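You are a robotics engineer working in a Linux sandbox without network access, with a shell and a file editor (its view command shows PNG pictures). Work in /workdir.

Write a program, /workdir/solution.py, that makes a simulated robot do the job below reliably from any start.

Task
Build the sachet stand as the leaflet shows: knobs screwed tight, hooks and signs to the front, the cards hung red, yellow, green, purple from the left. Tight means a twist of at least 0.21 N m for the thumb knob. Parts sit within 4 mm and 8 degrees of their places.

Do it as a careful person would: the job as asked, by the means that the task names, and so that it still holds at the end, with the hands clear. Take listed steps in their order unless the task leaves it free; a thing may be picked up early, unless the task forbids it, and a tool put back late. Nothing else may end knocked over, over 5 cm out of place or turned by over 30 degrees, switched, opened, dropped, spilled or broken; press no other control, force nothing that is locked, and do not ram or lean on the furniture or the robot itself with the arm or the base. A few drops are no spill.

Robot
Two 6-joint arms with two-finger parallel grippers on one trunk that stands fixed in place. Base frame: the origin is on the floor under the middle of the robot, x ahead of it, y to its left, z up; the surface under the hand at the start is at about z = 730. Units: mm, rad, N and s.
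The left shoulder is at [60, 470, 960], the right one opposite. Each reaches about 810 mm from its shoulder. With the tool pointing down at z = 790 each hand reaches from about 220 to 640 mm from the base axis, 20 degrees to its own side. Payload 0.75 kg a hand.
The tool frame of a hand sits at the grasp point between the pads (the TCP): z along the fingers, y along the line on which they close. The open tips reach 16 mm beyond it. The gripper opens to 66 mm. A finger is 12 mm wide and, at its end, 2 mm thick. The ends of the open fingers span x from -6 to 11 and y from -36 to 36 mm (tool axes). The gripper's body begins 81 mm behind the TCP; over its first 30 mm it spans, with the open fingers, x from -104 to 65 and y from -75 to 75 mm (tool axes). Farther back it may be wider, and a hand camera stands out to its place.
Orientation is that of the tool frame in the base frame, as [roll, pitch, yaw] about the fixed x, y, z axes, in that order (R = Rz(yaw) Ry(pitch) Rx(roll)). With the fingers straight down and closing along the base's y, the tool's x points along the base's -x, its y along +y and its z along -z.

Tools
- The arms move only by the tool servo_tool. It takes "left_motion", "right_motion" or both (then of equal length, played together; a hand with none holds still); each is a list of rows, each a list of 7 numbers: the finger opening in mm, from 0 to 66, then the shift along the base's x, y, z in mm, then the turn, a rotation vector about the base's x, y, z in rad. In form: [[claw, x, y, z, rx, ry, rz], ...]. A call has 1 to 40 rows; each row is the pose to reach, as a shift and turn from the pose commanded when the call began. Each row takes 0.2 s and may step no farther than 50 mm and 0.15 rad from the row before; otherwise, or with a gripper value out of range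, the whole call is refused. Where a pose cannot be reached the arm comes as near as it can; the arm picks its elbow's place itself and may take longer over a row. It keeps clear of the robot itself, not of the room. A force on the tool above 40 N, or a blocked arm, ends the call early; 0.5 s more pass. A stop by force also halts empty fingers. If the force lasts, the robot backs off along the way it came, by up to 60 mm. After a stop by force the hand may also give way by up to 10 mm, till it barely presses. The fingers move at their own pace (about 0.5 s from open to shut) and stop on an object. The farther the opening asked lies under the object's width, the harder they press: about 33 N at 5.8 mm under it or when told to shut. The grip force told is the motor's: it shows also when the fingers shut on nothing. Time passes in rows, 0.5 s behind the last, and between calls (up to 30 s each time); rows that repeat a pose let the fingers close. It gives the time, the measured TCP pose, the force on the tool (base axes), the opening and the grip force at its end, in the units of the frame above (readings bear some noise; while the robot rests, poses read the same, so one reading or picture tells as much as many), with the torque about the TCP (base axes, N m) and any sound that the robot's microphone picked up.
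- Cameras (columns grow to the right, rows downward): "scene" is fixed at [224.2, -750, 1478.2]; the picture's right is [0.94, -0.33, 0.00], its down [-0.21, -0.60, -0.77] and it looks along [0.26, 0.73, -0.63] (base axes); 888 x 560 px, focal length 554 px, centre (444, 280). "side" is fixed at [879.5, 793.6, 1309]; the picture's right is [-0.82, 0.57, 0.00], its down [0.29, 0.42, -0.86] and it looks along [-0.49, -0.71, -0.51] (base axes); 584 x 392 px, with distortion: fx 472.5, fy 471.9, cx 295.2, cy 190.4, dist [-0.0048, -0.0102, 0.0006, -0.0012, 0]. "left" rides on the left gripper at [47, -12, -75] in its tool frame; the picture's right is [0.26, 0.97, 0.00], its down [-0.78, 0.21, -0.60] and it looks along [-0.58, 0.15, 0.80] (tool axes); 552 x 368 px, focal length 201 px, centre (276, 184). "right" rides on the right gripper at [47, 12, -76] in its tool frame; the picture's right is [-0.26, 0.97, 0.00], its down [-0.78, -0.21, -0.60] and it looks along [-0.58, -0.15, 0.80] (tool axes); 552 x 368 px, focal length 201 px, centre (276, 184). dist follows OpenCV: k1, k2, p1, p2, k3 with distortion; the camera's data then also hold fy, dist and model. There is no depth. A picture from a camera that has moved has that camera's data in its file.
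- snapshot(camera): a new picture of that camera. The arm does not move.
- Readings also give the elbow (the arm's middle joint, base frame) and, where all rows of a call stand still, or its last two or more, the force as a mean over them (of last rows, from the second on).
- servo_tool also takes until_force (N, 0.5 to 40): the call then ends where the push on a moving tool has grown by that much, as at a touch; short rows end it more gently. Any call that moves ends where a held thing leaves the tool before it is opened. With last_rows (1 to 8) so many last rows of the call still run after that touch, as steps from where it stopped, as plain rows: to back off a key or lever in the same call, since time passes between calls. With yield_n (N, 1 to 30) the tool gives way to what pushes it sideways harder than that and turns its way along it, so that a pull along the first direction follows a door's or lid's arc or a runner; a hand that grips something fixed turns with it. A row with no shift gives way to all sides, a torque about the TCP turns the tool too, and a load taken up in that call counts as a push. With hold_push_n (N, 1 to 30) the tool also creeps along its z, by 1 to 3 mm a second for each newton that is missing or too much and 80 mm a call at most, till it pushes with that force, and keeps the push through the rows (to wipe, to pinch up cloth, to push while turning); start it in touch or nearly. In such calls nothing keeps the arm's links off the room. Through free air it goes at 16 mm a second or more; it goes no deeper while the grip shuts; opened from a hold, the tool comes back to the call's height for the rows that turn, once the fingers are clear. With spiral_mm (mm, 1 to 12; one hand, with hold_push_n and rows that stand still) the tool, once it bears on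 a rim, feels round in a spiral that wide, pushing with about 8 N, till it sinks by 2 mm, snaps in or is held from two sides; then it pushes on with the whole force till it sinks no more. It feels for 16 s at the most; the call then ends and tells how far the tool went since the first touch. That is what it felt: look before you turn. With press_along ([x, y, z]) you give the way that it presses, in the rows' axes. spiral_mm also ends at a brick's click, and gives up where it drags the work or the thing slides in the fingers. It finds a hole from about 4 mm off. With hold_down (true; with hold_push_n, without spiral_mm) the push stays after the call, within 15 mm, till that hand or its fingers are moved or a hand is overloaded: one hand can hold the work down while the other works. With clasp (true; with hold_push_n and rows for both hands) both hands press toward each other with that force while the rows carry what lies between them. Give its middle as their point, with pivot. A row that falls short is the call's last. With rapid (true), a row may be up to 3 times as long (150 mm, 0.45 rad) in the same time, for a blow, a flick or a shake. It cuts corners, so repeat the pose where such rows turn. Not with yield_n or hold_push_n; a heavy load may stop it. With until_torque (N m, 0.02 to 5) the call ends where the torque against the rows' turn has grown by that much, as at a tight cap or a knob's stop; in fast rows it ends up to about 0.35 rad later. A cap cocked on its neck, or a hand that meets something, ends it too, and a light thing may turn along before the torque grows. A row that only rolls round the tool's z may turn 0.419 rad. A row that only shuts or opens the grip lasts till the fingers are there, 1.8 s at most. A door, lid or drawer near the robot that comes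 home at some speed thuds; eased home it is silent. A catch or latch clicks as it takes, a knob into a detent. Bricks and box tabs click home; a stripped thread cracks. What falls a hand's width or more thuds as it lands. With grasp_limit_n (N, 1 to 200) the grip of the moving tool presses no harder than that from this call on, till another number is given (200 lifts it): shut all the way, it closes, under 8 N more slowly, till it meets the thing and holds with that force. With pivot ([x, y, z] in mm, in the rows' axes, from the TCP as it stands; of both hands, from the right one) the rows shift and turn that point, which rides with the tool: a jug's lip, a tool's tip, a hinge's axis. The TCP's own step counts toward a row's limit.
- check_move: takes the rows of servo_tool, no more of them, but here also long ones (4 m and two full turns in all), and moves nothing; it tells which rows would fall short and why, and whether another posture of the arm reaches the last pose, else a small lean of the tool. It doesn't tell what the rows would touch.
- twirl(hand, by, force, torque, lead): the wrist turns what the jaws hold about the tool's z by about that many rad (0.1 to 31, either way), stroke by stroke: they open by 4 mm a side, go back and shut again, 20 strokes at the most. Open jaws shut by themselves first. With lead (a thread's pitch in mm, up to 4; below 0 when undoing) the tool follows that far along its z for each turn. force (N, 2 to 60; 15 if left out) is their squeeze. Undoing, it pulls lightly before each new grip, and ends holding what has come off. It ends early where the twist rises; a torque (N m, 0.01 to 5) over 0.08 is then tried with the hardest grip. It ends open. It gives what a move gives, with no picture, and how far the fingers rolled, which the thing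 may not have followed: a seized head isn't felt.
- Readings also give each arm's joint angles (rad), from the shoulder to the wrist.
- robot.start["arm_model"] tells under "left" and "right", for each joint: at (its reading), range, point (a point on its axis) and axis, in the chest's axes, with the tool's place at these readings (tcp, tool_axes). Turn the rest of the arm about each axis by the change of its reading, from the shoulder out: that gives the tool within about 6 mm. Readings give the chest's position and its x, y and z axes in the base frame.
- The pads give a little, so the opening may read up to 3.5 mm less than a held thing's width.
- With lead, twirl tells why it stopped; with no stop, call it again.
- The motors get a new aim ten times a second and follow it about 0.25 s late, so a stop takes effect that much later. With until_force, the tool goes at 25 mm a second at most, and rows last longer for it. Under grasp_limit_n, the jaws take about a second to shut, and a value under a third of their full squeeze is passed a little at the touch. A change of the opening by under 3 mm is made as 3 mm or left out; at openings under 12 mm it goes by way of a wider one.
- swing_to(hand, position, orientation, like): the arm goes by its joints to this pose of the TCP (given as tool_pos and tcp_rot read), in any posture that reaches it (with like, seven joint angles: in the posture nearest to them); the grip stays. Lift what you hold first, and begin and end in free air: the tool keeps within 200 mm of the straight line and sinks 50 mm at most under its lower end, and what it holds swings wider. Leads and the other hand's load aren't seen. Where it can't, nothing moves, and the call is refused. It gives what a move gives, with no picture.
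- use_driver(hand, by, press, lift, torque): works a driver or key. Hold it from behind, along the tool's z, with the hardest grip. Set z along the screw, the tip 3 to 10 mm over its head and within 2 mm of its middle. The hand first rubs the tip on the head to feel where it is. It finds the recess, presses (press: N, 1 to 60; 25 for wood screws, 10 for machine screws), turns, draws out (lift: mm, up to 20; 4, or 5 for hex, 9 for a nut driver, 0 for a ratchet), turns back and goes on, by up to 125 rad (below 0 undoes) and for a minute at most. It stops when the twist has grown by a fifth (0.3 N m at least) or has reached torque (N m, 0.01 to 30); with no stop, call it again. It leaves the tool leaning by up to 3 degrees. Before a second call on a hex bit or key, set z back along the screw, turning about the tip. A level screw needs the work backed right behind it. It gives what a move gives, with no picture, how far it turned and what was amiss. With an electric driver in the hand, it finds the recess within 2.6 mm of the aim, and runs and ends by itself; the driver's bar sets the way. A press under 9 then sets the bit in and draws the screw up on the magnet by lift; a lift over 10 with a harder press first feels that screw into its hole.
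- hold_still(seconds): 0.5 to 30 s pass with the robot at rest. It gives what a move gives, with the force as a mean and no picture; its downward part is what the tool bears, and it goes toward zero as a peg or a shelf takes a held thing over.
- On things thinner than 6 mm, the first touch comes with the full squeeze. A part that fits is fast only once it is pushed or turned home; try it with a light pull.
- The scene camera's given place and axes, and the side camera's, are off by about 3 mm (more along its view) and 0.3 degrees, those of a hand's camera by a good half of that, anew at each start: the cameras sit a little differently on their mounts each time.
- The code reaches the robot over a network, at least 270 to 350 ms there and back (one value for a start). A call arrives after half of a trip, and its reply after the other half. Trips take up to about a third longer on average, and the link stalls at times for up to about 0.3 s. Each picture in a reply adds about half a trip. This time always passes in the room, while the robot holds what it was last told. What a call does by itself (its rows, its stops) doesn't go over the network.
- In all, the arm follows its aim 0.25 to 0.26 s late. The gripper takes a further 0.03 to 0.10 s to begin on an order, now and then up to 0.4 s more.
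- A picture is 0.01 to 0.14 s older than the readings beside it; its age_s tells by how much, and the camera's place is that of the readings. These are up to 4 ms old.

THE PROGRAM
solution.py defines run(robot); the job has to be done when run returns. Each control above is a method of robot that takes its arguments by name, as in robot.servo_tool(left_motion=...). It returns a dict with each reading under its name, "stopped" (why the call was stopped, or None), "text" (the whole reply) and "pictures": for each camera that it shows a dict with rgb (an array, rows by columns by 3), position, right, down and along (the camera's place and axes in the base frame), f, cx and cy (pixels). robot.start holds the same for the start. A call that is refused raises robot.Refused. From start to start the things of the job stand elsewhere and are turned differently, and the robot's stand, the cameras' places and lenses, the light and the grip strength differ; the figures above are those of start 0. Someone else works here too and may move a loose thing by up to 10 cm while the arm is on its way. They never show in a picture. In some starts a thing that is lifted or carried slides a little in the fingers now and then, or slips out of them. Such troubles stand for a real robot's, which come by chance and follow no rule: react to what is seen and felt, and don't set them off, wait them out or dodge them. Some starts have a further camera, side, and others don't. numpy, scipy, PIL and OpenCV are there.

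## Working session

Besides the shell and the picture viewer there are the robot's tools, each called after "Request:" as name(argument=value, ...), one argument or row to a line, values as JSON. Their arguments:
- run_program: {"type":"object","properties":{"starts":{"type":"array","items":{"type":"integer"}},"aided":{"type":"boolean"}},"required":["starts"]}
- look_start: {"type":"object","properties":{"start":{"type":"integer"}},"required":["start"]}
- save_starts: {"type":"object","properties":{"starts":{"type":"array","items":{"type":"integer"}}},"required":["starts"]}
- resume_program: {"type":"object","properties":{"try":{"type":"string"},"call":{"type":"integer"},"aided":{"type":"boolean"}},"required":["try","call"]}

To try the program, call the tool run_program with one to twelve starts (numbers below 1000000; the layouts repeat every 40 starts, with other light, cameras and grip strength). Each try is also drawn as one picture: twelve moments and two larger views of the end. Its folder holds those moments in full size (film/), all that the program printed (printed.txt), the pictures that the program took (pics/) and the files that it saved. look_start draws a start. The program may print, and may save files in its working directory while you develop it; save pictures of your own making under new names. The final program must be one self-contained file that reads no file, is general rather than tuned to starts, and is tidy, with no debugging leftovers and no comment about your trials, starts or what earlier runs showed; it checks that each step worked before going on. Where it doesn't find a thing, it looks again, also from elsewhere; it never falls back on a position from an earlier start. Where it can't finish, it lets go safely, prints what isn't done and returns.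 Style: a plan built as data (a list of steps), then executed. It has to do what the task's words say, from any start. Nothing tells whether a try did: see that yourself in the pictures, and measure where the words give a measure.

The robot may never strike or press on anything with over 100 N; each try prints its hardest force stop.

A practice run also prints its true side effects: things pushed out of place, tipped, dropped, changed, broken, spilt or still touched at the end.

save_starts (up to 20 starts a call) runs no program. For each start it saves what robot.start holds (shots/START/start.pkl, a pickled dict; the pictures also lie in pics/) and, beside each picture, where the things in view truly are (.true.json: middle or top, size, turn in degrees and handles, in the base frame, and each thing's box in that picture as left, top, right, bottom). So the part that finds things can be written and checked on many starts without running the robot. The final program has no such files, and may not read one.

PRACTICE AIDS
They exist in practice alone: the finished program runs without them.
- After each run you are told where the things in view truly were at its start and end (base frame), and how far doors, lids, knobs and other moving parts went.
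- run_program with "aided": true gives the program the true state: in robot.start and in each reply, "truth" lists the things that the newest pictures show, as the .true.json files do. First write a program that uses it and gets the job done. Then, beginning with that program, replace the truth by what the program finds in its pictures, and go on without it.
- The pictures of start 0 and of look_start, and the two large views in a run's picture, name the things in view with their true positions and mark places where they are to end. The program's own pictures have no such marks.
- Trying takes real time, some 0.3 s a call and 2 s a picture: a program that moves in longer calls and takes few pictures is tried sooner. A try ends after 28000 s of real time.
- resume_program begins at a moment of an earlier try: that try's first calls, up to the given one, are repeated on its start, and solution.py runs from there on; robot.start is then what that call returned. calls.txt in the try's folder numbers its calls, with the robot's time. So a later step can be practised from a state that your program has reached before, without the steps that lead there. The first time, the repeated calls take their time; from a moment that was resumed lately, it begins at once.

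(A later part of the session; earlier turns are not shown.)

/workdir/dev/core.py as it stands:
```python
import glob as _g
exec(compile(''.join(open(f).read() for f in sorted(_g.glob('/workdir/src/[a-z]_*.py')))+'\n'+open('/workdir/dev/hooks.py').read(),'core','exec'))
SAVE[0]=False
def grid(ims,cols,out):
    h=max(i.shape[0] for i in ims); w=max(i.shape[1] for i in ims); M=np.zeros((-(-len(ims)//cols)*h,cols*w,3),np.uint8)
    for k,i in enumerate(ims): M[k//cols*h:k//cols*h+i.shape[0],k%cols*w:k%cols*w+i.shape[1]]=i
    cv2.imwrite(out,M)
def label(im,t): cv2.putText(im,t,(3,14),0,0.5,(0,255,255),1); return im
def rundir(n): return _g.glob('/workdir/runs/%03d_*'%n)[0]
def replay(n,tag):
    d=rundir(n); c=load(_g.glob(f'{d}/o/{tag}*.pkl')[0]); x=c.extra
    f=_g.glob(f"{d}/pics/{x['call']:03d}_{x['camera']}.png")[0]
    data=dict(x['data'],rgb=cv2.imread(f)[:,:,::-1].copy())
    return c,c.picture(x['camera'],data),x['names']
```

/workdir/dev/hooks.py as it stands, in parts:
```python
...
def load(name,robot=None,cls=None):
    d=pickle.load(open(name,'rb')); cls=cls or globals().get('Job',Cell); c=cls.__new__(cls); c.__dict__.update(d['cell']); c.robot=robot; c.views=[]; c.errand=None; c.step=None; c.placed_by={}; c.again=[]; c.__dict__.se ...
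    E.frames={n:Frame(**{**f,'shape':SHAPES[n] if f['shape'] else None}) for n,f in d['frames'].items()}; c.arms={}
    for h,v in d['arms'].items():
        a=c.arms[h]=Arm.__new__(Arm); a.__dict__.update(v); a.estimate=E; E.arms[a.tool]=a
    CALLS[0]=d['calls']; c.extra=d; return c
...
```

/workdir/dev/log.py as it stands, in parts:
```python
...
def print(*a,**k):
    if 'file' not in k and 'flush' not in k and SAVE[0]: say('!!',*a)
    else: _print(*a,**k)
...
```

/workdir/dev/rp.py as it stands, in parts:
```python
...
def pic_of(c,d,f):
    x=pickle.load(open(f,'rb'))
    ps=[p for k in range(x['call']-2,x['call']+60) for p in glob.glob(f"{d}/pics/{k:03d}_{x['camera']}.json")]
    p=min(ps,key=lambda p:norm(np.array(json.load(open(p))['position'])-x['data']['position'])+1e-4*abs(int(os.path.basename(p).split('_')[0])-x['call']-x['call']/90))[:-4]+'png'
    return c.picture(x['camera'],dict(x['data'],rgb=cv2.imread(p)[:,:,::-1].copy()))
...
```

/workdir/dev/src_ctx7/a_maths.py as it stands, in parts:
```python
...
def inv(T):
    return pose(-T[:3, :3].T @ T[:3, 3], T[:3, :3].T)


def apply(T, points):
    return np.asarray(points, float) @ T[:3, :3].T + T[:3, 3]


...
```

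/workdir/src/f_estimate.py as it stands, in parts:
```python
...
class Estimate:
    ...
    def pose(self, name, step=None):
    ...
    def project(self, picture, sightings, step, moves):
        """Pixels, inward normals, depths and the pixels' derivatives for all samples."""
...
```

```bash
cd /workdir; cat > H <<'E'
#!/bin/bash
# H run start from to [grep -v pattern] [width]
awk -v f=$3 -v t=$4 '{c=$1; gsub(/\[/,"",c); if (c+0>=f && c+0<=t) print}' /workdir/runs/$(printf %03d $1)_start$2/log.txt | grep -av "${5:-  look }" | sed 's/the force on the tool passed its limit at/F/; s/(the readings.*//; s/ truth / /; s/  */ /g' | cut -c1-${6:-150}
E
chmod +x H; ./H 45 46 503 660 "  look \|  held "
```

```text
[503 1118] verify bar 7.9 moved -1.0 0.6 -0.0 est [398. 14. 945.] y-87 t0 d[ 0.5 2. -0. ] y-87 t0
[503 1118] seated bar -0.6 -0.8 -0.0 est [398. 14. 945.] y-87 t0 d[ 0.5 2. -0.1] y-87 t0
[503 1118] == 8 set the right knob on its stud
[504 1118] way knob 1 13.9 [('left', 45, 45, 'post 2', 0)]
[504 1118] way knob 2 14.7 [('left', 43, 18, 'bar', 0), ('right', 16, 32, 'post 2', 0)]
[508 1141] verify knob 1 3.3 moved 0.1 -0.4 0.0 est [520. 245. 745.] y11 t0 d[-0.2 1.3 0.6] y-101 t0
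[513 1151] took knob 1 (515.7 243.0 754.4 | -179.6 -45.6 10.3) gap 26.9 sq 25 F [-2. 0. 1.]
[514 1153] lifted (517.3 241.5 780.4 | -179.9 -45.8 10.2) gap 26.9 sq 25 F [ 4. -3. -5.]
[518 1177] witness far 160 tilt 56 toward 90 vs own 70 closing 92
[524 1183] hover [-0.1 -0.0 3.5 | -0.3 -0.4 -0.8] sd 0.3 0.5 0.3 Fz 6
[525 1192] feel_in [-0.8 -1.8 0.4 | -0.5 -0.4 -1.3] sd 0.8 0.7 1.1 Fz 6
[526 1194] lifted (403.2 -116.4 988.1 | 178.9 -43.9 -86.2) gap 26.9 sq 25 F [ 1. 1. -2.]
[537 1208] hover [-0.3 0.2 3.2 | -0.1 -1.0 -0.1] sd 0.2 0.4 0.3 Fz 2
[538 1216] feel_in [-3.6 0.3 0.1 | -0.0 -0.4 -0.1] sd 0.6 0.6 1.2 Fz -4
[539 1218] lifted (406.0 -115.4 990.8 | 179.8 -43.8 -86.4) gap 26.9 sq 25 F [ 6. -8. 1.]
[552 1238] hover [-0.6 -1.0 2.5 | -0.6 -0.6 -0.5] sd 0.8 0.7 1.2 Fz -6
[553 1245] feel_in [-2.6 -3.2 -0.4 | -0.5 -0.3 -0.8] sd 1.1 0.9 1.7 Fz 0
[554 1247] lifted (403.4 -115.8 993.3 | 179.4 -43.4 -87.0) gap 26.9 sq 25 F [-12. 17. -6.]
[566 1263] hover [1.0 1.6 5.4 | -0.4 -0.5 -0.3] sd 0.2 0.4 0.3 Fz 3
[567 1272] feel_in [-0.9 -0.1 -0.3 | -0.3 -0.3 -0.3] sd 0.9 0.7 1.4 Fz 5
[568 1274] lifted (405.5 -115.5 989.8 | 179.3 -42.6 -86.4) gap 26.9 sq 24 F [-16. 21. -9.]
[575 1282] hover [-2.2 -0.6 3.8 | -0.3 -0.1 -0.4] sd 0.2 0.3 0.3 Fz -7
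[576 1290] feel_in [-5.4 -1.5 -4.5 | -0.0 1.0 -0.9] sd 0.6 0.6 1.2 Fz -4
[577 1294] push_home [-0.9 -0.7 -4.3 | -0.2 0.2 -0.1] sd 1.0 0.8 1.6 Fz 12
[582 1301] <servo_tool> row 3 (left hand): F 40 N 
[582 1301] !! set the right knob on its stud: the left arm was stopped: stopped in row 3 (left hand): F 40 N 
[588 1306] way knob 1 0.0 [('right', 0, 0, 'post 2', 0)]
[592 1325] verify knob 1 3.2 moved 0.8 0.8 -0.4 est [ 406. -121. 967.] y-86 t0 d[-0. 3.9 -0.2] y160 t0
[599 1339] took knob 1 (404.0 -120.5 975.9 | 179.1 0.1 4.4) gap 26.9 sq 25 F [8. 8. 5.]
[600 1341] lifted (403.7 -120.2 993.8 | 178.9 0.2 4.1) gap 26.9 sq 26 F [ 4. 2. -2.]
[603 1356] witness far 236 tilt 74 toward -60 vs own 94 closing 115
[616 1376] hover [-1.1 -0.2 4.6 | 1.1 0.5 0.2] sd 0.4 0.5 0.7 Fz -8
[617 1383] feel_in [-1.6 0.3 -5.6 | 1.4 0.8 0.5] sd 0.9 1.0 0.9 Fz 4
[618 1386] push_home [-0.5 0.4 -6.2 | -0.0 0.4 0.1] sd 1.2 1.3 1.2 Fz 20
[625 1394] verify knob 1 4.7 moved -0.9 0.9 0.8 est [ 406. -120. 968.] y-177 t0 d[ 1. 3.5 -1. ] y71 t0
[625 1394] seated knob 1 0.7 -0.7 1.0 est [ 406. -120. 968.] y-176 t0 d[ 1. 3.5 -1. ] y71 t0
[625 1394] == 9 screw the right knob tight
[629 1411] verify knob 1 2.8 moved 0.1 -0.5 -0.1 est [ 406. -120. 968.] y-176 t0 d[ 0.8 4. -0.9] y71 t0
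[639 1431] <servo_tool> row 10 (right hand): the torque grew by the amount asked
[639 1431] roll 270 q6 55 twist -0.57
[640 1433] roll 15 q6 67 twist 0.15
[641 1434] roll 15 q6 81 twist 0.50
[642 1436] roll -2 q6 81 twist 0.04
[646 1449] roll -247 q6 -166 twist -0.05
[647 1451] !! screw the right knob tight: the knob 1 has caught askew
[656 1464] verify knob 1 1.7 moved 0.5 -0.5 0.3 est [ 406. -121. 968.] y-170 t0 d[ 0.7 3.7 -0.6] y99 t0
```

```bash
cd /workdir; ./H 45 46 657 930 "  look \|  held \|hover\|lifted\|witness\|way" 120 | awk '/roll/{printf "%s/%s/%s ", $4,$6,$8; next} {print}' | cut -c1-420
```

```text
270/126/0.07 -270/-144/-0.06 270/125/0.07 -270/-144/-0.04 270/125/0.09 -270/-144/-0.04 270/125/0.06 -270/-144/-0.03 270/125/0.04 -270/-144/-0.04 270/126/0.07 -270/-144/-0.04 270/125/0.08 -270/-144/-0.05 99/-45/0.04 15/-30/0.08 15/-15/0.03 15/-1/0.02 15/14/0.08 15/29/0.04 15/44/0.08 15/59/0.07 15/74/0.13 15/88/0.21 15/102/0.49 -2/102/-0.02 [712 1585] == 10 set the left knob on its stud
[717 1601] verify knob 2 3.4 moved -0.0 -0.1 0.1 est [588. 230. 746.] y10 t0 d[-0.4 1.7 -0. ] y-102 t0
[721 1609] took knob 2 (585.3 228.8 755.3 | -180.0 -18.1 9.9) gap 26.9 sq 25 F [-17. 9. 2.]
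[734 1652] feel_in [1.7 0.3 0.6 | 0.3 -1.5 0.0] sd 0.9 0.9 0.8 Fz 7
[749 1681] feel_in [1.5 0.2 0.5 | -0.3 -0.6 -0.6] sd 1.1 1.1 0.9 Fz 14
[766 1713] feel_in [1.4 -0.5 0.3 | -0.6 -1.2 -0.9] sd 1.0 0.9 0.9 Fz 15
[778 1735] feel_in [2.6 1.6 0.3 | 0.2 -0.6 -0.7] sd 0.8 0.8 0.7 Fz 9
[795 1767] feel_in [1.5 -0.2 0.7 | 1.2 -0.1 -0.5] sd 1.1 1.0 1.1 Fz 14
[802 1782] feel_in [2.9 -0.4 -0.7 | 0.1 -0.3 -0.9] sd 0.9 0.8 0.9 Fz 10
[803 1785] push_home [1.5 0.7 -3.7 | -0.3 -0.7 0.2] sd 1.2 1.0 1.1 Fz 18
[810 1793] verify knob 2 5.2 moved 0.7 -0.5 1.1 est [392. 148. 968.] y-85 t0 d[-0.9 1.7 -0.6] y162 t0
[810 1793] seated knob 2 0.3 0.6 1.1 est [392. 148. 968.] y-86 t1 d[-0.9 1.6 -0.6] y162 t0
[810 1793] == 11 screw the left knob tight
[814 1805] verify knob 2 3.4 moved -0.2 0.0 0.1 est [392. 148. 968.] y-86 t0 d[-0.7 1.6 -0.7] y162 t0
270/-131/0.12 -270/138/-0.09 [825 1830] <servo_tool> row 9 (left hand): the torque grew by the amount asked
270/-26/-0.13 15/-39/0.36 8/-47/0.50 -2/-47/0.11 -214/167/-0.05 270/-102/0.15 [836 1862] <servo_tool> row 7 (left hand): the held thing left the tool
-269/-55/0.03 [837 1864] !! screw the left knob tight: the knob 2 has caught askew
[843 1869] !! screw the left knob tight: the foot has been moved
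[850 1886] decide foot True 1 [2.5 2.3 2.2]
[850 1886] REFOUND foot None est [366. 10. 755.] y-86 t0 d[-0.2 2.5 -0.2] y-86 t0
[854 1904] SHIFTED knob 2
[854 1904] verify knob 2 3.0 moved 0.4 -0.3 -0.1 est [386. 144. 968.] y-101 t1 d[ 1.3 2.9 -0.7] y-127 t1
[862 1921] <servo_tool> row 6 (left hand): the torque grew by the amount asked
270/41/-0.09 15/27/0.15 15/13/0.31 8/5/0.40 -2/5/0.04 -145/151/-0.09 [871 1939] !! screw the left knob tight: the knob 2 has caught askew
[880 1950] verify knob 2 2.9 moved -0.1 2.0 0.1 est [386. 146. 965.] y-83 t1 d[1.2 2.6 1.6] y-97 t0
270/-127/0.08 -270/142/-0.02 270/-127/0.05 -270/142/-0.05 270/-127/0.06 -270/142/-0.04 270/-127/0.10 -270/142/-0.04 270/-127/0.09 -270/142/-0.02 270/-127/0.07 -270/142/-0.04 270/-127/0.19 -1/-127/0.04 -270/143/0.01 [923 2047] <servo_tool> row 3 (left hand): the torque grew by the amount asked
101/124/-0.45 15/114/0.56 -2/114/0.00 [928 2056] == 12 put a hook into hole 4
```

```bash
cd /workdir; ./H 45 46 928 1003 "  look " 140
```

```text
[928 2056] == 12 put a hook into hole 4
[929 2056] way hook 1 23.4 [('left', 17, 42, 'bar', 93)]
[929 2056] way hook 2 23.8 [('left', 17, 42, 'bar', 93)]
[929 2056] way hook 3 23.9 [('left', 3, 42, 'bar', 31), ('right', 2, 30, 'bar', 93)]
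[929 2056] way hook 4 20.8 [('left', 3, 42, 'bar', 31), ('right', 2, 30, 'bar', 93)]
[933 2074] verify hook 4 3.3 moved -0.2 -0.2 -0.0 est [398. 258. 753.] y-102 t5 d[0.3 2.3 0.4] y-102 t5
[939 2086] took hook 4 (422.5 253.4 768.3 | 177.3 -46.3 -10.6) gap 13.9 sq 25 F [-0. -1. 1.]
[941 2090] lifted (421.7 254.2 806.9 | 177.1 -46.7 -10.4) gap 13.9 sq 24 F [ 0. 1. -2.]
[944 2105] witness far 229 tilt 76 toward 60 vs own 76 closing 143
[946 2105] held hook 4 in tool -27.9 0.2 -8.3 | y-85 t3 d[ 0.3 1.1 -0.1] y-86 t4 | ref d[-0.2 1.4 -0. ] y-86 t0
[951 2113] held hook 4 in tool -28.1 0.3 -8.0 | y-85 t3 d[-0.2 1.8 0.6] y-86 t4 | ref d[-0.3 1.1 -0. ] y-86 t0
[953 2113] held hook 4 in tool -28.0 0.3 -8.1 | y-85 t3 d[0.6 1.7 0.2] y-86 t4 | ref d[-0.4 0.9 -0. ] y-86 t0
[953 2113] hover [-0.5 -1.0 6.9 | -1.5 2.6 0.5] sd 0.2 0.3 0.5 Fz -7
[954 2124] feel_in [-0.4 -1.4 -9.3 | -1.1 2.8 0.6] sd 0.8 1.0 1.2 Fz 2
[955 2127] push_home [0.5 1.0 -9.5 | 1.0 -0.2 -0.4] sd 1.2 1.6 1.9 Fz 13
[956 2130] push_home [0.5 1.4 -9.2 | 0.8 -0.4 -0.2] sd 1.3 1.6 1.9 Fz 19
[957 2134] push_home [0.7 0.5 -9.9 | 0.8 -0.3 -0.3] sd 1.3 1.6 1.9 Fz 16
[960 2135] held hook 4 in tool -28.1 -0.0 -7.9 | y-86 t0 d[-0.4 1. 0.8] y-87 t1 | ref d[-0.5 0.8 -0. ] y-86 t0
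[964 2141] verify hook 4 4.9 moved 0.4 -0.2 0.1 est [362. -20. 953.] y-86 t3 d[-0.4 1.9 0.8] y-86 t3
[964 2141] seated hook 4 -0.1 1.0 0.2 est [362. -20. 953.] y-86 t3 d[-0.4 1.9 0.8] y-86 t3
[964 2141] way hook 4 3.8 [('right', 1, 15, 'bar', 93)]
[969 2167] verify hook 4 2.5 moved -1.1 -1.8 0.0 est [361. -22. 953.] y-86 t3 d[0.7 3.6 0.8] y-86 t3
[976 2181] took hook 4 (388.0 -20.0 969.8 | -179.9 -18.2 4.4) gap 13.9 sq 25 F [ 7. 12. 5.]
[978 2185] lifted (386.0 -21.5 1004.6 | -180.0 -18.1 4.4) gap 13.9 sq 25 F [ -6. -10. -6.]
[981 2194] witness far 232 tilt 75 toward -31 vs own 88 closing 56
[983 2194] SHIFTED hook 4
[983 2194] held hook 4 in tool -33.1 -1.2 29.2 | y-86 t4 d[-2.1 0.2 22.9] y-85 t3 | ref d[-0.3 2.9 0. ] y-86 t0
[987 2200] SHIFTED hook 4
[987 2200] held hook 4 in tool -43.8 -1.6 29.5 | y-86 t3 d[ 9.4 2.3 25.4] y-85 t4 | ref d[-0.3 2.9 0.1] y-86 t0
[992 2208] held hook 4 in tool -44.4 -1.7 30.9 | y-86 t2 d[11.9 2.1 26.7] y-85 t8 | ref d[-0.4 2.8 0.1] y-86 t0
[992 2208] hover [-0.9 -0.2 4.6 | -1.1 2.1 0.1] sd 0.5 0.4 1.2 Fz -7
[993 2217] feel_in [2.3 -1.8 -5.8 | -1.3 1.6 0.1] sd 0.9 1.0 1.5 Fz 2
[994 2220] push_home [2.8 -3.6 -22.9 | -0.9 -1.2 0.2] sd 1.4 1.4 1.8 Fz 8
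[997 2222] held hook 4 in tool -43.9 -1.7 30.6 | y-86 t2 d[11.3 3.6 25.8] y-85 t8 | ref d[-0.3 2.9 0.1] y-86 t0
[998 2226] <servo_tool> heard: thud, thud
[1001 2228] verify hook 4 -4.0 moved 0.0 0.0 -0.0 est [366. -83. 953.] y-86 t3 d[ 67.2 392.4 -204.5] y-100 t8
[1001 2228] !! put a hook into hole 4: the hook 4 is not where it was
```

```bash
cd /workdir; ./H 45 49 489 660 "  look \|decide" 140 | head -70
```

```text
[489 994] verify post 2 6.5 moved 0.4 0.1 -0.0 est [ 341. -249. 851.] y178 t0 d[4.7 1.7 0.1] y179 t0
[489 994] seated post 2 -0.1 -0.1 -0.0 est [ 341. -249. 851.] y178 t0 d[4.7 1.7 0.1] y179 t0
[489 994] == 6 stand the left post in its socket
[490 994] way post 1 0.0 [('left', 0, 55, 'foot', -135)]
[494 1016] verify post 1 -0.4 moved 0.0 -0.1 0.0 est [593. 241. 850.] y-92 t0 d[-2.1 3.4 0.6] y-91 t0
[502 1031] took post 1 (588.4 239.8 839.2 | 178.8 -56.4 -1.1) gap 19.2 sq 23 F [1. 0. 1.]
[506 1040] lifted (585.0 242.0 900.0 | 178.0 -55.8 -0.1) gap 19.2 sq 23 F [-4. 1. -4.]
[510 1063] witness far 227 tilt 55 toward 0 vs own 62 closing 143
[512 1063] held post 1 in tool 12.0 0.3 -1.8 | y178 t4 d[1.5 2.1 1. ] y178 t4 | ref d[1.6 1.5 0. ] y-91 t0
[517 1071] held post 1 in tool 12.0 0.3 -1.9 | y178 t4 d[0.4 1.8 0.1] y178 t3 | ref d[1.6 1.4 0. ] y-91 t0
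[522 1079] held post 1 in tool 12.1 0.3 -1.9 | y178 t3 d[0.8 1.8 0.1] y178 t3 | ref d[1.5 1.4 0. ] y-91 t0
[525 1086] hover [-2.4 -1.0 4.2 | -1.8 2.7 -0.6] sd 0.9 0.7 0.8 Fz 1
[526 1092] feel_in [0.4 1.9 -1.6 | -0.8 1.9 -0.8] sd 1.4 1.0 1.2 Fz 12
[527 1096] push_home [-0.4 -0.7 -6.4 | 0.1 -0.0 -0.3] sd 1.7 1.2 1.5 Fz 17
[528 1100] push_home [-0.7 4.4 -8.8 | 1.1 0.4 -0.0] sd 1.9 1.4 1.7 Fz 23
[529 1103] push_home [2.0 1.2 -14.1 | 0.4 -0.3 0.1] sd 1.9 1.5 1.8 Fz 16
[530 1107] push_home [0.4 3.8 -17.6 | 0.9 0.1 -0.1] sd 2.1 1.6 2.0 Fz 18
[531 1111] push_home [1.6 5.1 -20.0 | 1.0 0.1 -0.2] sd 2.1 1.6 2.1 Fz 20
[532 1114] push_home [2.9 1.6 -24.9 | 0.3 -0.6 -0.2] sd 2.2 1.7 2.1 Fz 15
[533 1118] push_home [1.6 8.8 -29.2 | 1.4 0.2 -0.2] sd 2.3 1.8 2.3 Fz 21
[534 1122] push_home [3.0 10.3 -31.2 | 1.6 -0.0 -0.6] sd 2.4 1.8 2.3 Fz 21
[535 1126] push_home [4.2 -12.4 -60.0 | -2.4 -1.3 -0.0] sd 2.6 2.0 2.3 Fz 4
[538 1127] SHIFTED post 1
[538 1127] held post 1 in tool 17.7 -0.2 2.1 | y178 t3 d[ -0.8 -13.9 21.4] y179 t28 | ref d[1.5 1.3 0. ] y-91 t0
[542 1134] verify post 1 -1.5 moved -0.3 -0.2 -0.7 est [358. 19. 850.] y179 t4 d[-16.1 -72.4 -76.9] y172 t106
[542 1134] !! stand the left post in its socket: the post 1 is not where it was
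[564 1207] !! stand the left post in its socket: the post 1 is not to be seen
[569 1210] way post 1 0.0 [('right', 6, 55, 'foot', -135)]
[571 1219] verify post 1 -3.2 moved -0.1 0.4 0.0 est [355. 18. 850.] y178 t4 d[-13.5 -71. -77. ] y172 t106
[571 1219] !! stand the left post in its socket: the post 1 is not where it was
[581 1244] REFOUND post 1 None est [ 332. -108. 763.] y-9 t82 d[10.5 55.4 10.1] y172 t106
[582 1244] way post 1 19.5 [('right', 6, 55, 'foot', -135)]
[585 1260] verify post 1 0.4 moved 0.3 0.3 1.0 est [ 332. -108. 763.] y-9 t82 d[10.3 55.2 9.7] y172 t106
[592 1274] took post 1 (334.1 -94.2 766.3 | 178.8 27.1 -98.9) gap 19.2 sq 23 F [-1. 0. -0.]
[596 1282] lifted (335.1 -94.8 829.5 | 178.8 26.9 -99.0) gap 19.2 sq 23 F [ 4. 4. -4.]
[600 1299] witness far 228 tilt 56 toward -30 vs own 66 closing 45
[602 1299] SHIFTED post 1
[602 1299] held post 1 in tool -4.9 -0.4 5.3 | y179 t22 d[ 2. -7.1 -28.2] y-1 t22 | ref d[3.2 2.7 0. ] y-91 t0
[607 1315] SHIFTED post 1
[607 1315] held post 1 in tool -26.0 -0.4 4.9 | y178 t9 d[ 1.2 3.3 -0.9] y-2 t9 | ref d[3.2 2.5 0. ] y-91 t0
[612 1323] held post 1 in tool -26.8 -0.3 -0.1 | y179 t4 d[ 0.3 3. -7.7] y-1 t5 | ref d[3.1 2.6 0. ] y-91 t0
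[614 1330] hover [-1.0 -1.8 5.4 | -1.7 2.0 0.4] sd 1.6 1.1 1.8 Fz 3
[615 1337] feel_in [1.4 4.2 -18.6 | 1.1 0.1 0.2] sd 1.8 1.3 2.1 Fz 6
[616 1340] push_home [0.2 2.0 -35.4 | 0.4 -0.5 -0.3] sd 2.0 1.5 2.3 Fz 11
[617 1344] push_home [-1.1 -2.0 -39.7 | -0.9 -0.1 -0.1] sd 2.1 1.6 2.4 Fz 17
[620 1345] held post 1 in tool -29.1 -0.4 -2.5 | y179 t1 d[ 1.7 3. -2.4] y-1 t0 | ref d[3.2 2.6 0. ] y-91 t0
[622 1352] <servo_tool> the right forearm leant on something, up to 14 N
[624 1352] SHIFTED post 1
[624 1352] verify post 1 3.5 moved 0.8 -7.4 0.8 est [347. 14. 852.] y179 t1 d[ 1.6 1.3 -0.5] y-1 t1
[624 1352] !! stand the left post in its socket: the post 1 does not sit in its place
[625 1355] <servo_tool> the right forearm leant on something, up to 13 N
[626 1357] <servo_tool> the right forearm leant on something, up to 14 N
[627 1359] <servo_tool> the right forearm leant on something, up to 16 N
[630 1359] !! stand the left post in its socket: the foot has been moved
[631 1364] <servo_tool> the right forearm leant on something, up to 14 N
[632 1366] <servo_tool> the right forearm leant on something, up to 14 N
[633 1368] <servo_tool> the right forearm leant on something, up to 23 N
[636 1375] <servo_tool> the right forearm leant on something, up to 18 N
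[637 1383] <servo_tool> the right forearm leant on something, up to 18 N
[654 1446] !! stand the left post in its socket: the foot is not to be seen
[659 1449] !! stand the left post in its socket: the foot has been moved
```

```bash
cd /workdir; ./H 45 52 813 1100 "  look \|decide\|  way " 140 | head -90
```

```text
[813 1820] verify hook 4 2.4 moved -0.4 0.1 0.4 est [327. 41. 954.] y-94 t2 d[4.5 1. 0.3] y-94 t3
[813 1820] seated hook 4 -0.1 0.0 0.5 est [328. 41. 954.] y-94 t2 d[4.5 1. 0.3] y-94 t3
[813 1820] == 16 hang the red card
[819 1850] verify red card 1.1 moved -2.8 -1.9 0.0 est [ 540. -327. 813.] y-86 t0 d[5.2 3.6 0.2] y-85 t0
[824 1860] took red card (540.4 -318.3 886.8 | -179.6 -19.9 94.3) gap 1.4 sq 33 F [ 3. -0. -2.]
[827 1867] lifted (541.3 -317.9 937.6 | -179.2 -20.0 94.2) gap 1.4 sq 33 F [ 1. 1. -5.]
[830 1891] witness far 229 tilt 77 toward 30 vs own 92 closing 35
[832 1891] held red card in tool -30.8 0.3 68.5 | y-93 t1 d[2.8 0.9 1. ] y-93 t1 | ref d[4.1 1.8 0.6] y-94 t0
[835 1896] held red card in tool -31.1 0.1 68.6 | y-94 t1 d[3.6 0.8 1.6] y-94 t2 | ref d[4.2 2. 0.6] y-94 t0
[838 1905] hung [-2.8 -1.9 -5.9 | 0.0 1.0 -0.0] sd 1.7 1.5 1.9 Fz -2
[842 1909] verify red card -1.0 moved -6.6 -2.2 0.1 est [318. 37. 896.] y-90 t2 d[-1.3 5.6 0.7] y-94 t1
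[842 1909] seated red card -1.0 -12.1 0.3 est [306. 43. 897.] y-89 t4 d[10.7 -0.3 0.1] y-94 t1
[842 1909] == 17 hang the yellow card
[847 1930] verify yellow card 1.2 moved 1.8 0.9 -0.0 est [ 553. -454. 813.] y-84 t0 d[3.7 4.1 0.3] y-85 t0
[851 1938] took yellow card (555.3 -463.9 889.1 | 179.9 -0.1 -84.4) gap 1.4 sq 33 F [-5. -0. 0.]
[854 1944] lifted (555.7 -464.5 939.3 | 179.5 -0.1 -84.4) gap 1.4 sq 33 F [12. 0. 0.]
[859 1971] witness far 228 tilt 56 toward -29 vs own 69 closing 138
[861 1971] held yellow card in tool -9.5 -1.3 77.4 | y-94 t1 d[3.5 2.5 0.4] y-93 t1 | ref d[3.4 1.9 0.7] y-94 t0
[864 1976] held yellow card in tool -9.1 -1.5 77.6 | y-94 t1 d[3.2 2.9 0.7] y-94 t1 | ref d[3.3 1.7 0.6] y-94 t0
[867 1979] SHIFTED yellow card
[867 1979] held yellow card in tool -9.1 -1.6 77.5 | y-94 t1 d[2.7 3.6 0.7] y-94 t1 | ref d[3.3 1.8 0.5] y-94 t0
[870 1988] hung [-0.2 -1.1 -4.3 | 0.3 0.8 0.3] sd 1.6 1.5 1.7 Fz 5
[874 1992] verify yellow card 3.2 moved 5.6 -1.5 -0.4 est [325. -22. 896.] y-94 t1 d[1.4 3.3 1.6] y-92 t1
[874 1992] seated yellow card -1.9 2.9 -0.4 est [326. -17. 897.] y-93 t4 d[-0.4 -1.8 1.4] y-92 t1
[874 1992] == 18 hang the green card
[879 2011] verify green card 1.2 moved 0.8 -0.3 -0.0 est [ 536. -262. 813.] y-85 t0 d[3.2 3.4 0.3] y-84 t0
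[883 2019] took green card (535.1 -246.7 888.2 | 179.7 -0.1 -85.2) gap 1.6 sq 33 F [19. 8. 4.]
[886 2025] lifted (535.7 -247.1 942.7 | 179.8 -0.1 -85.2) gap 1.4 sq 33 F [11. 5. 1.]
[889 2048] witness far 227 tilt 75 toward -59 vs own 88 closing 124
[891 2048] held green card in tool 15.6 0.0 75.8 | y-93 t1 d[5. 4.2 0.7] y-94 t1 | ref d[3.9 2.7 0.2] y-94 t0
[894 2052] SHIFTED green card
[894 2052] held green card in tool 17.6 -1.5 67.5 | y-94 t3 d[ 3.1 6.6 -7.8] y-94 t1 | ref d[3.7 2.9 0.2] y-94 t0
[897 2056] held green card in tool 18.1 -1.4 66.9 | y-93 t0 d[ 2.8 6.3 -8.1] y-94 t2 | ref d[3.5 3. 0.2] y-94 t0
[901 2070] !! hang the green card: the wire has missed the card's hole
[909 2083] witness far 157 tilt 78 toward -29 vs own 83 closing 153
[911 2083] SHIFTED green card
[911 2083] held green card in tool 15.4 0.2 75.4 | y-92 t3 d[ 6.5 2.7 -1.3] y-94 t2 | ref d[ 4.7 3. -0. ] y-94 t0
[914 2088] held green card in tool 15.2 -0.0 76.0 | y-93 t0 d[ 6. 2.2 -0.1] y-95 t1 | ref d[ 4.7 2.8 -0. ] y-94 t0
[917 2091] SHIFTED green card
[917 2091] held green card in tool 15.1 -1.0 76.2 | y-94 t1 d[ 5.3 2.4 -0.1] y-96 t0 | ref d[ 4.7 2.8 -0. ] y-94 t0
[920 2100] hung [-1.3 -0.6 -7.8 | 0.1 0.4 -0.0] sd 1.4 1.5 1.4 Fz 2
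[924 2105] SHIFTED green card
[924 2105] verify green card 1.9 moved 3.0 5.0 -2.2 est [313. -82. 897.] y-95 t3 d[ 4.5 0.6 -0.6] y-96 t2
[924 2105] seated green card -0.2 -2.7 -2.1 est [312. -84. 897.] y-94 t1 d[ 5.8 3.3 -0.6] y-96 t2
[924 2105] == 19 hang the purple card
[930 2130] verify purple card 1.8 moved -1.2 -0.0 0.0 est [ 547. -390. 813.] y-84 t0 d[4.5 4.4 0.2] y-85 t0
[934 2138] took purple card (546.8 -379.6 887.4 | -179.4 -0.0 96.1) gap 1.4 sq 33 F [-1. 0. 0.]
[938 2147] lifted (547.0 -379.1 936.6 | -178.8 -0.1 96.1) gap 1.4 sq 33 F [12. 2. 0.]
[942 2169] witness far 158 tilt 76 toward 1 vs own 89 closing 14
[944 2169] held purple card in tool -10.2 -0.9 75.7 | y-93 t1 d[ 5.1 2. -1. ] y-94 t0 | ref d[4.1 2.5 0. ] y-94 t0
[947 2174] held purple card in tool -10.7 -1.0 76.1 | y-93 t0 d[ 5.5 2.6 -0.8] y-93 t1 | ref d[ 4.2 2.5 -0. ] y-94 t0
[950 2183] hung [-1.9 -1.0 -5.9 | 0.1 0.5 -0.2] sd 1.3 1.4 1.4 Fz 2
[954 2187] verify purple card 1.8 moved 0.0 0.0 0.0 est [ 310. -147. 897.] y-93 t0 d[ 4.3 3.6 -0.2] y-93 t2
[954 2187] !! hang the purple card: the foot has been moved
[961 2204] REFOUND foot None est [331. -53. 755.] y-94 t0 d[ 4.4 2.3 -0.2] y-94 t0
[966 2225] verify purple card -0.0 moved 7.6 -1.0 -2.8 est [ 312. -146. 893.] y-92 t4 d[2.3 3.4 4.3] y-93 t2
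[971 2235] took purple card (305.7 -159.3 967.1 | 175.6 0.8 87.8) gap 1.6 sq 32 F [ 1. 1. -0.]
[975 2249] witness far 229 tilt 76 toward -60 vs own 64 closing 57
[977 2249] SHIFTED purple card
[977 2249] held purple card in tool 12.3 0.5 74.9 | y-93 t1 d[2.9 6.2 4.9] y-94 t1 | ref d[ 3.7 3.2 -0.2] y-94 t0
[980 2253] held purple card in tool 12.5 0.5 75.0 | y-93 t0 d[3.5 5.6 4.5] y-95 t1 | ref d[ 4.1 3.3 -0.2] y-94 t0
[982 2261] <servo_tool> heard: thud
[984 2266] <servo_tool> heard: thud
[984 2266] !! hang the purple card: the wire has missed the card's hole
[992 2280] witness far 157 tilt 76 toward -59 vs own 65 closing 55
[994 2280] SHIFTED purple card
[994 2280] held purple card in tool 14.0 -0.9 71.1 | y-93 t3 d[6.1 3. 0.2] y-95 t1 | ref d[ 4.8 2.2 -0.2] y-94 t0
[997 2284] held purple card in tool 13.9 -0.9 71.5 | y-94 t0 d[5.4 2.5 0.8] y-95 t2 | ref d[ 4.7 2.4 -0.2] y-94 t0
[1000 2293] hung [-0.1 -1.0 -6.8 | 0.2 0.3 0.6] sd 1.3 1.4 1.4 Fz 2
[1004 2297] verify purple card 1.4 moved -17.4 10.4 1.0 est [ 298. -140. 897.] y-94 t5 d[ 9. -1.2 0.6] y-94 t1
[1004 2297] seated purple card -0.8 -7.5 0.1 est [ 299. -147. 897.] y-94 t4 d[8.1 5.5 0.8] y-94 t1
[1004 2297] == 20 put the header into the bar's slot
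[1009 2317] verify header 5.1 moved 0.1 0.2 -0.0 est [ 421. -370. 769.] y-85 t0 d[4.2 3.6 0.3] y-85 t0
[1013 2326] took header (421.5 -373.7 795.0 | -179.8 -15.1 95.5) gap 2.9 sq 33 F [-8. 0. -1.]
[1015 2330] lifted (422.0 -373.7 834.2 | -179.9 -15.2 95.7) gap 2.9 sq 33 F [ 4. 2. -3.]
[1018 2342] witness far 228 tilt 76 toward -120 vs own 45 closing 116
[1020 2342] held header in tool -1.8 -0.1 25.2 | y-94 t1 d[ 4.4 1.3 -0.6] y-93 t1 | ref d[ 4.3 2. -0.2] y-94 t0
[1024 2348] held header in tool -1.8 -0.2 25.2 | y-94 t1 d[ 4.6 1.9 -0.7] y-94 t1 | ref d[ 4.3 2. -0.2] y-94 t0
[1024 2348] hover [-2.2 0.0 4.6 | 0.6 0.7 0.1] sd 0.3 0.3 0.3 Fz 4
[1025 2357] feel_in [0.7 -2.9 -6.1 | 0.4 -0.3 0.3] sd 0.9 0.9 0.7 Fz 3
[1026 2361] push_home [-0.3 -1.1 -11.3 | -0.2 0.2 0.0] sd 1.3 1.2 0.9 Fz 19
[1029 2362] held header in tool -2.2 -0.2 26.0 | y-94 t0 d[4.7 1.6 1.2] y-94 t0 | ref d[ 4.3 2. -0.2] y-94 t0
[1033 2369] verify header -1.6 moved 2.6 -0.2 -0.4 est [373. -56. 973.] y-96 t1 d[ 3.3 1.9 -0.8] y-94 t5
[1033 2369] !! put the header into the bar's slot: the header is not where it was
[1048 2412] REFOUND header bar est [373. -56. 972.] y-94 t3 d[ 2.5 2.4 -0.2] y-94 t5
[1051 2422] verify header 4.2 moved -1.6 -1.1 -0.0 est [373. -57. 972.] y-94 t4 d[ 3.4 3.5 -0.1] y-94 t5
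[1056 2432] took header (372.8 -62.0 995.4 | -175.1 -31.7 83.5) gap 2.9 sq 33 F [3. 3. 1.]
[1058 2436] lifted (375.8 -63.7 1033.4 | -175.0 -31.7 83.4) gap 2.9 sq 32 F [-3. -3. -3.]
[1061 2446] witness far 234 tilt 76 toward -30 vs own 71 closing 29
[1063 2446] held header in tool -7.4 0.1 21.8 | y-93 t1 d[ 3.4 3.3 -1.6] y-94 t1 | ref d[ 4.8 2.8 -0.5] y-94 t0
```

```bash
cd /workdir; ls runs/045_start52/o | grep "^09[789].*jpg" | tr '\n' ' '; ./O 45 52 0.7 3 979:left 980:right 990:scene 993:left 994:right 1004:right; grep -a "^\[9[789]" runs/045_start52/log.txt | grep -a look | cut -c1-170 | sed -n '5,24p'; sed -n '979,990p' runs/045_start52/calls.txt
```

```text
0976_left.jpg 0976_leftx.jpg 0977_right.jpg 0977_rightx.jpg 0979_left.jpg 0979_leftx.jpg 0980_right.jpg 0980_rightx.jpg 0987_scene.jpg 0988_side.jpg 0993_left.jpg 0993_leftx.jpg 0994_right.jpg 0994_rightx.jpg 0996_left.jpg 0996_leftx.jpg 0997_right.jpg 0997_rightx.jpg [977 2249]   look right z1.4 purple:55/88 (0.0s)
[980 2253]   look left z1.8 h2:59/50 foot:54/10 yellow:100/11 green:85/75 p1:97/94 h1:52/49 k1:51/35 bar:75/143 (0.1s)
[980 2253]   look right z2.4 h2:83/184 foot:93/154 plate:41/7 green:15/12 p1:74/48 k1:86/133 bar:86/243 (0.2s)
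[980 2253]   look left z0.8 purple:89/90 (0.0s)
[980 2253]   look right z1.1 purple:49/83 (0.0s)
[987 2269]   look scene z4.2 RT:87/183 LT:96/339 foot:77/169 plate:55/19 red:28/61 yellow:56/43 green:19/53 purple:96/42 p1:83/30 p2:98/65 h1:24/34 h2:94/34 h3:66/36 h4:3
[988 2269]   look side z4.4 RT:84/378 LT:96/67 foot:71/186 plate:20/15 header:81/48 red:19/30 yellow:42/39 green:9/64 purple:93/54 p1:82/87 p2:28/7 h1:31/29 h2:66/44 h3:8
[994 2280]   look left z2.4 h2:79/79 foot:93/40 yellow:100/18 green:11/141 p1:96/97 h1:27/26 k1:71/58 bar:81/101 (0.5s)
[994 2280]   look right z4.1 h2:85/193 foot:75/185 green:52/15 p1:79/58 k1:78/144 bar:94/225 (0.2s)
[994 2280]   look left z0.7 purple:90/47 (0.0s)
[994 2280]   look right z1.9 purple:55/81 (0.0s)
[997 2284]   look left z2.7 h2:79/72 foot:92/41 yellow:100/20 green:3/140 p1:79/95 h1:54/22 k1:63/58 bar:78/90 (0.2s)
[997 2284]   look right z1.7 h2:90/178 foot:66/142 green:92/17 p1:86/52 k1:86/129 bar:84/239 (0.2s)
[997 2284]   look left z0.5 purple:92/51 (0.0s)
[997 2284]   look right z1.3 purple:47/85 (0.0s)
979 2253.5 s snapshot
980 2254.2 s snapshot
981 2258.3 s servo_tool
982 2260.9 s servo_tool
983 2262.1 s servo_tool
984 2266.3 s servo_tool
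985 2267.5 s servo_tool
986 2268.7 s servo_tool
987 2269.2 s snapshot
988 2270.2 s snapshot
989 2271.2 s snapshot
990 2273.3 s servo_tool
```

View /workdir/v/a.png

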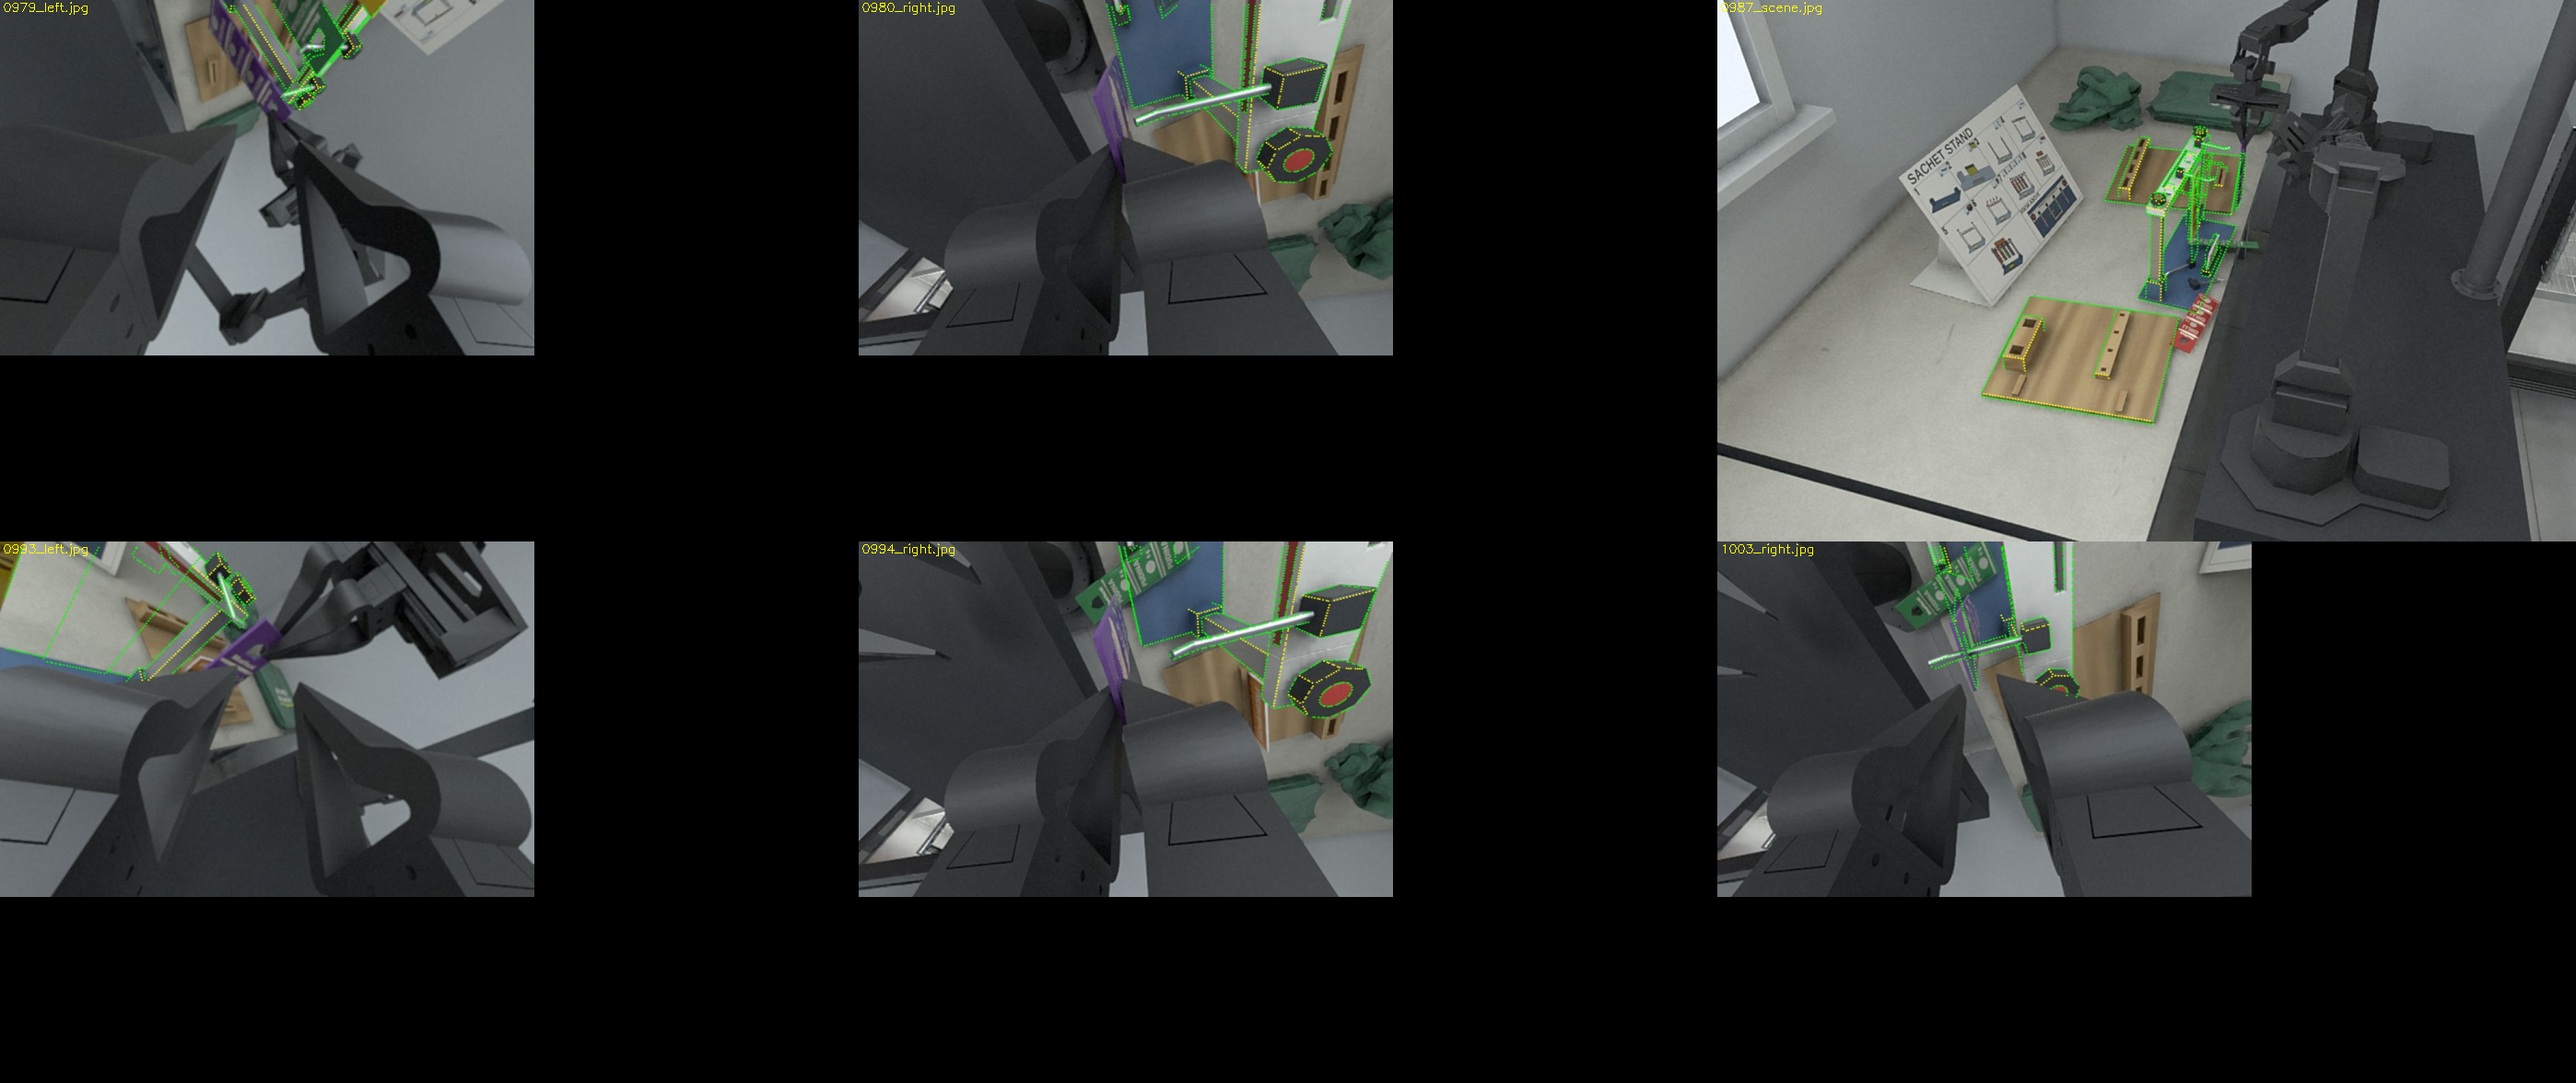

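```bash
cd /workdir; ls runs/045_start52/pics | grep png | awk -F_ '$1>=950 && $1<=1012' | tr '\n' ' '; cat > dev/t3.py <<'E'
from rp import *
d='../runs/045_start52'
ims=[]
for f in ['0957_scene','0958_side','0961_view 0','0976_left','0987_scene','0988_side']:
    g=sorted(glob.glob(d+'/o/'+f[:4]+'*.pkl'))
    if not g: print(f,[os.path.basename(x) for x in glob.glob(d+'/o/'+f[:3]+'*.pkl')]); continue
    c=load(g[0]); p=pic_of(c,d,g[0]); nm=c.extra['camera']
    px=p.project(apply(inv(c.pose(nm))@c.pose('bar'),(0,-20,-10)))
    r=70 if nm in('scene','side') else 140
    im=cv2.getRectSubPix(p.rgb[:,:,::-1].copy(),(2*r,2*r),tuple(map(float,px)))
    ims.append(label(cv2.resize(im,(560,560),interpolation=cv2.INTER_CUBIC),os.path.basename(g[0])))
grid(ims,3,'../v/a.png')
E
cd dev; python3 t3.py
```

```text
1000_right.png 1001_left.png 1004_scene.png 1005_side.png 1008_left.png 1009_scene.png 951_scene.png 952_side.png 953_scene.png 955_right.png 957_left.png 958_right.png 960_left.png 961_right.png 963_left.png 964_right.png 970_right.png 971_left.png 972_scene.png 977_right.png 979_right.png 987_right.png 990_left.png 991_right.png 993_left.png 994_right.png Traceback (most recent call last):
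  File "/workdir/dev/t3.py", line 7, in <module>
    c=load(g[0]); p=pic_of(c,d,g[0]); nm=c.extra['camera']
                    ~~~~~~^^^^^^^^^^
  File "/workdir/dev/rp.py", line 6, in pic_of
    p=min(ps,key=lambda p:norm(np.array(json.load(open(p))['position'])-x['data']['position'])+1e-4*abs(int(os.path.basename(p).split('_')[0])-x['call']-x['call']/90))[:-4]+'png'
      ~~~^^^^^^^^^^^^^^^^^^^^^^^^^^^^^^^^^^^^^^^^^^^^^^^^^^^^^^^^^^^^^^^^^^^^^^^^^^^^^^^^^^^^^^^^^^^^^^^^^^^^^^^^^^^^^^^^^^^^^^^^^^^^^^^^^^^^^^^^^^^^^^^^^^^^^^^^^^^^^^
ValueError: min() iterable argument is empty
```

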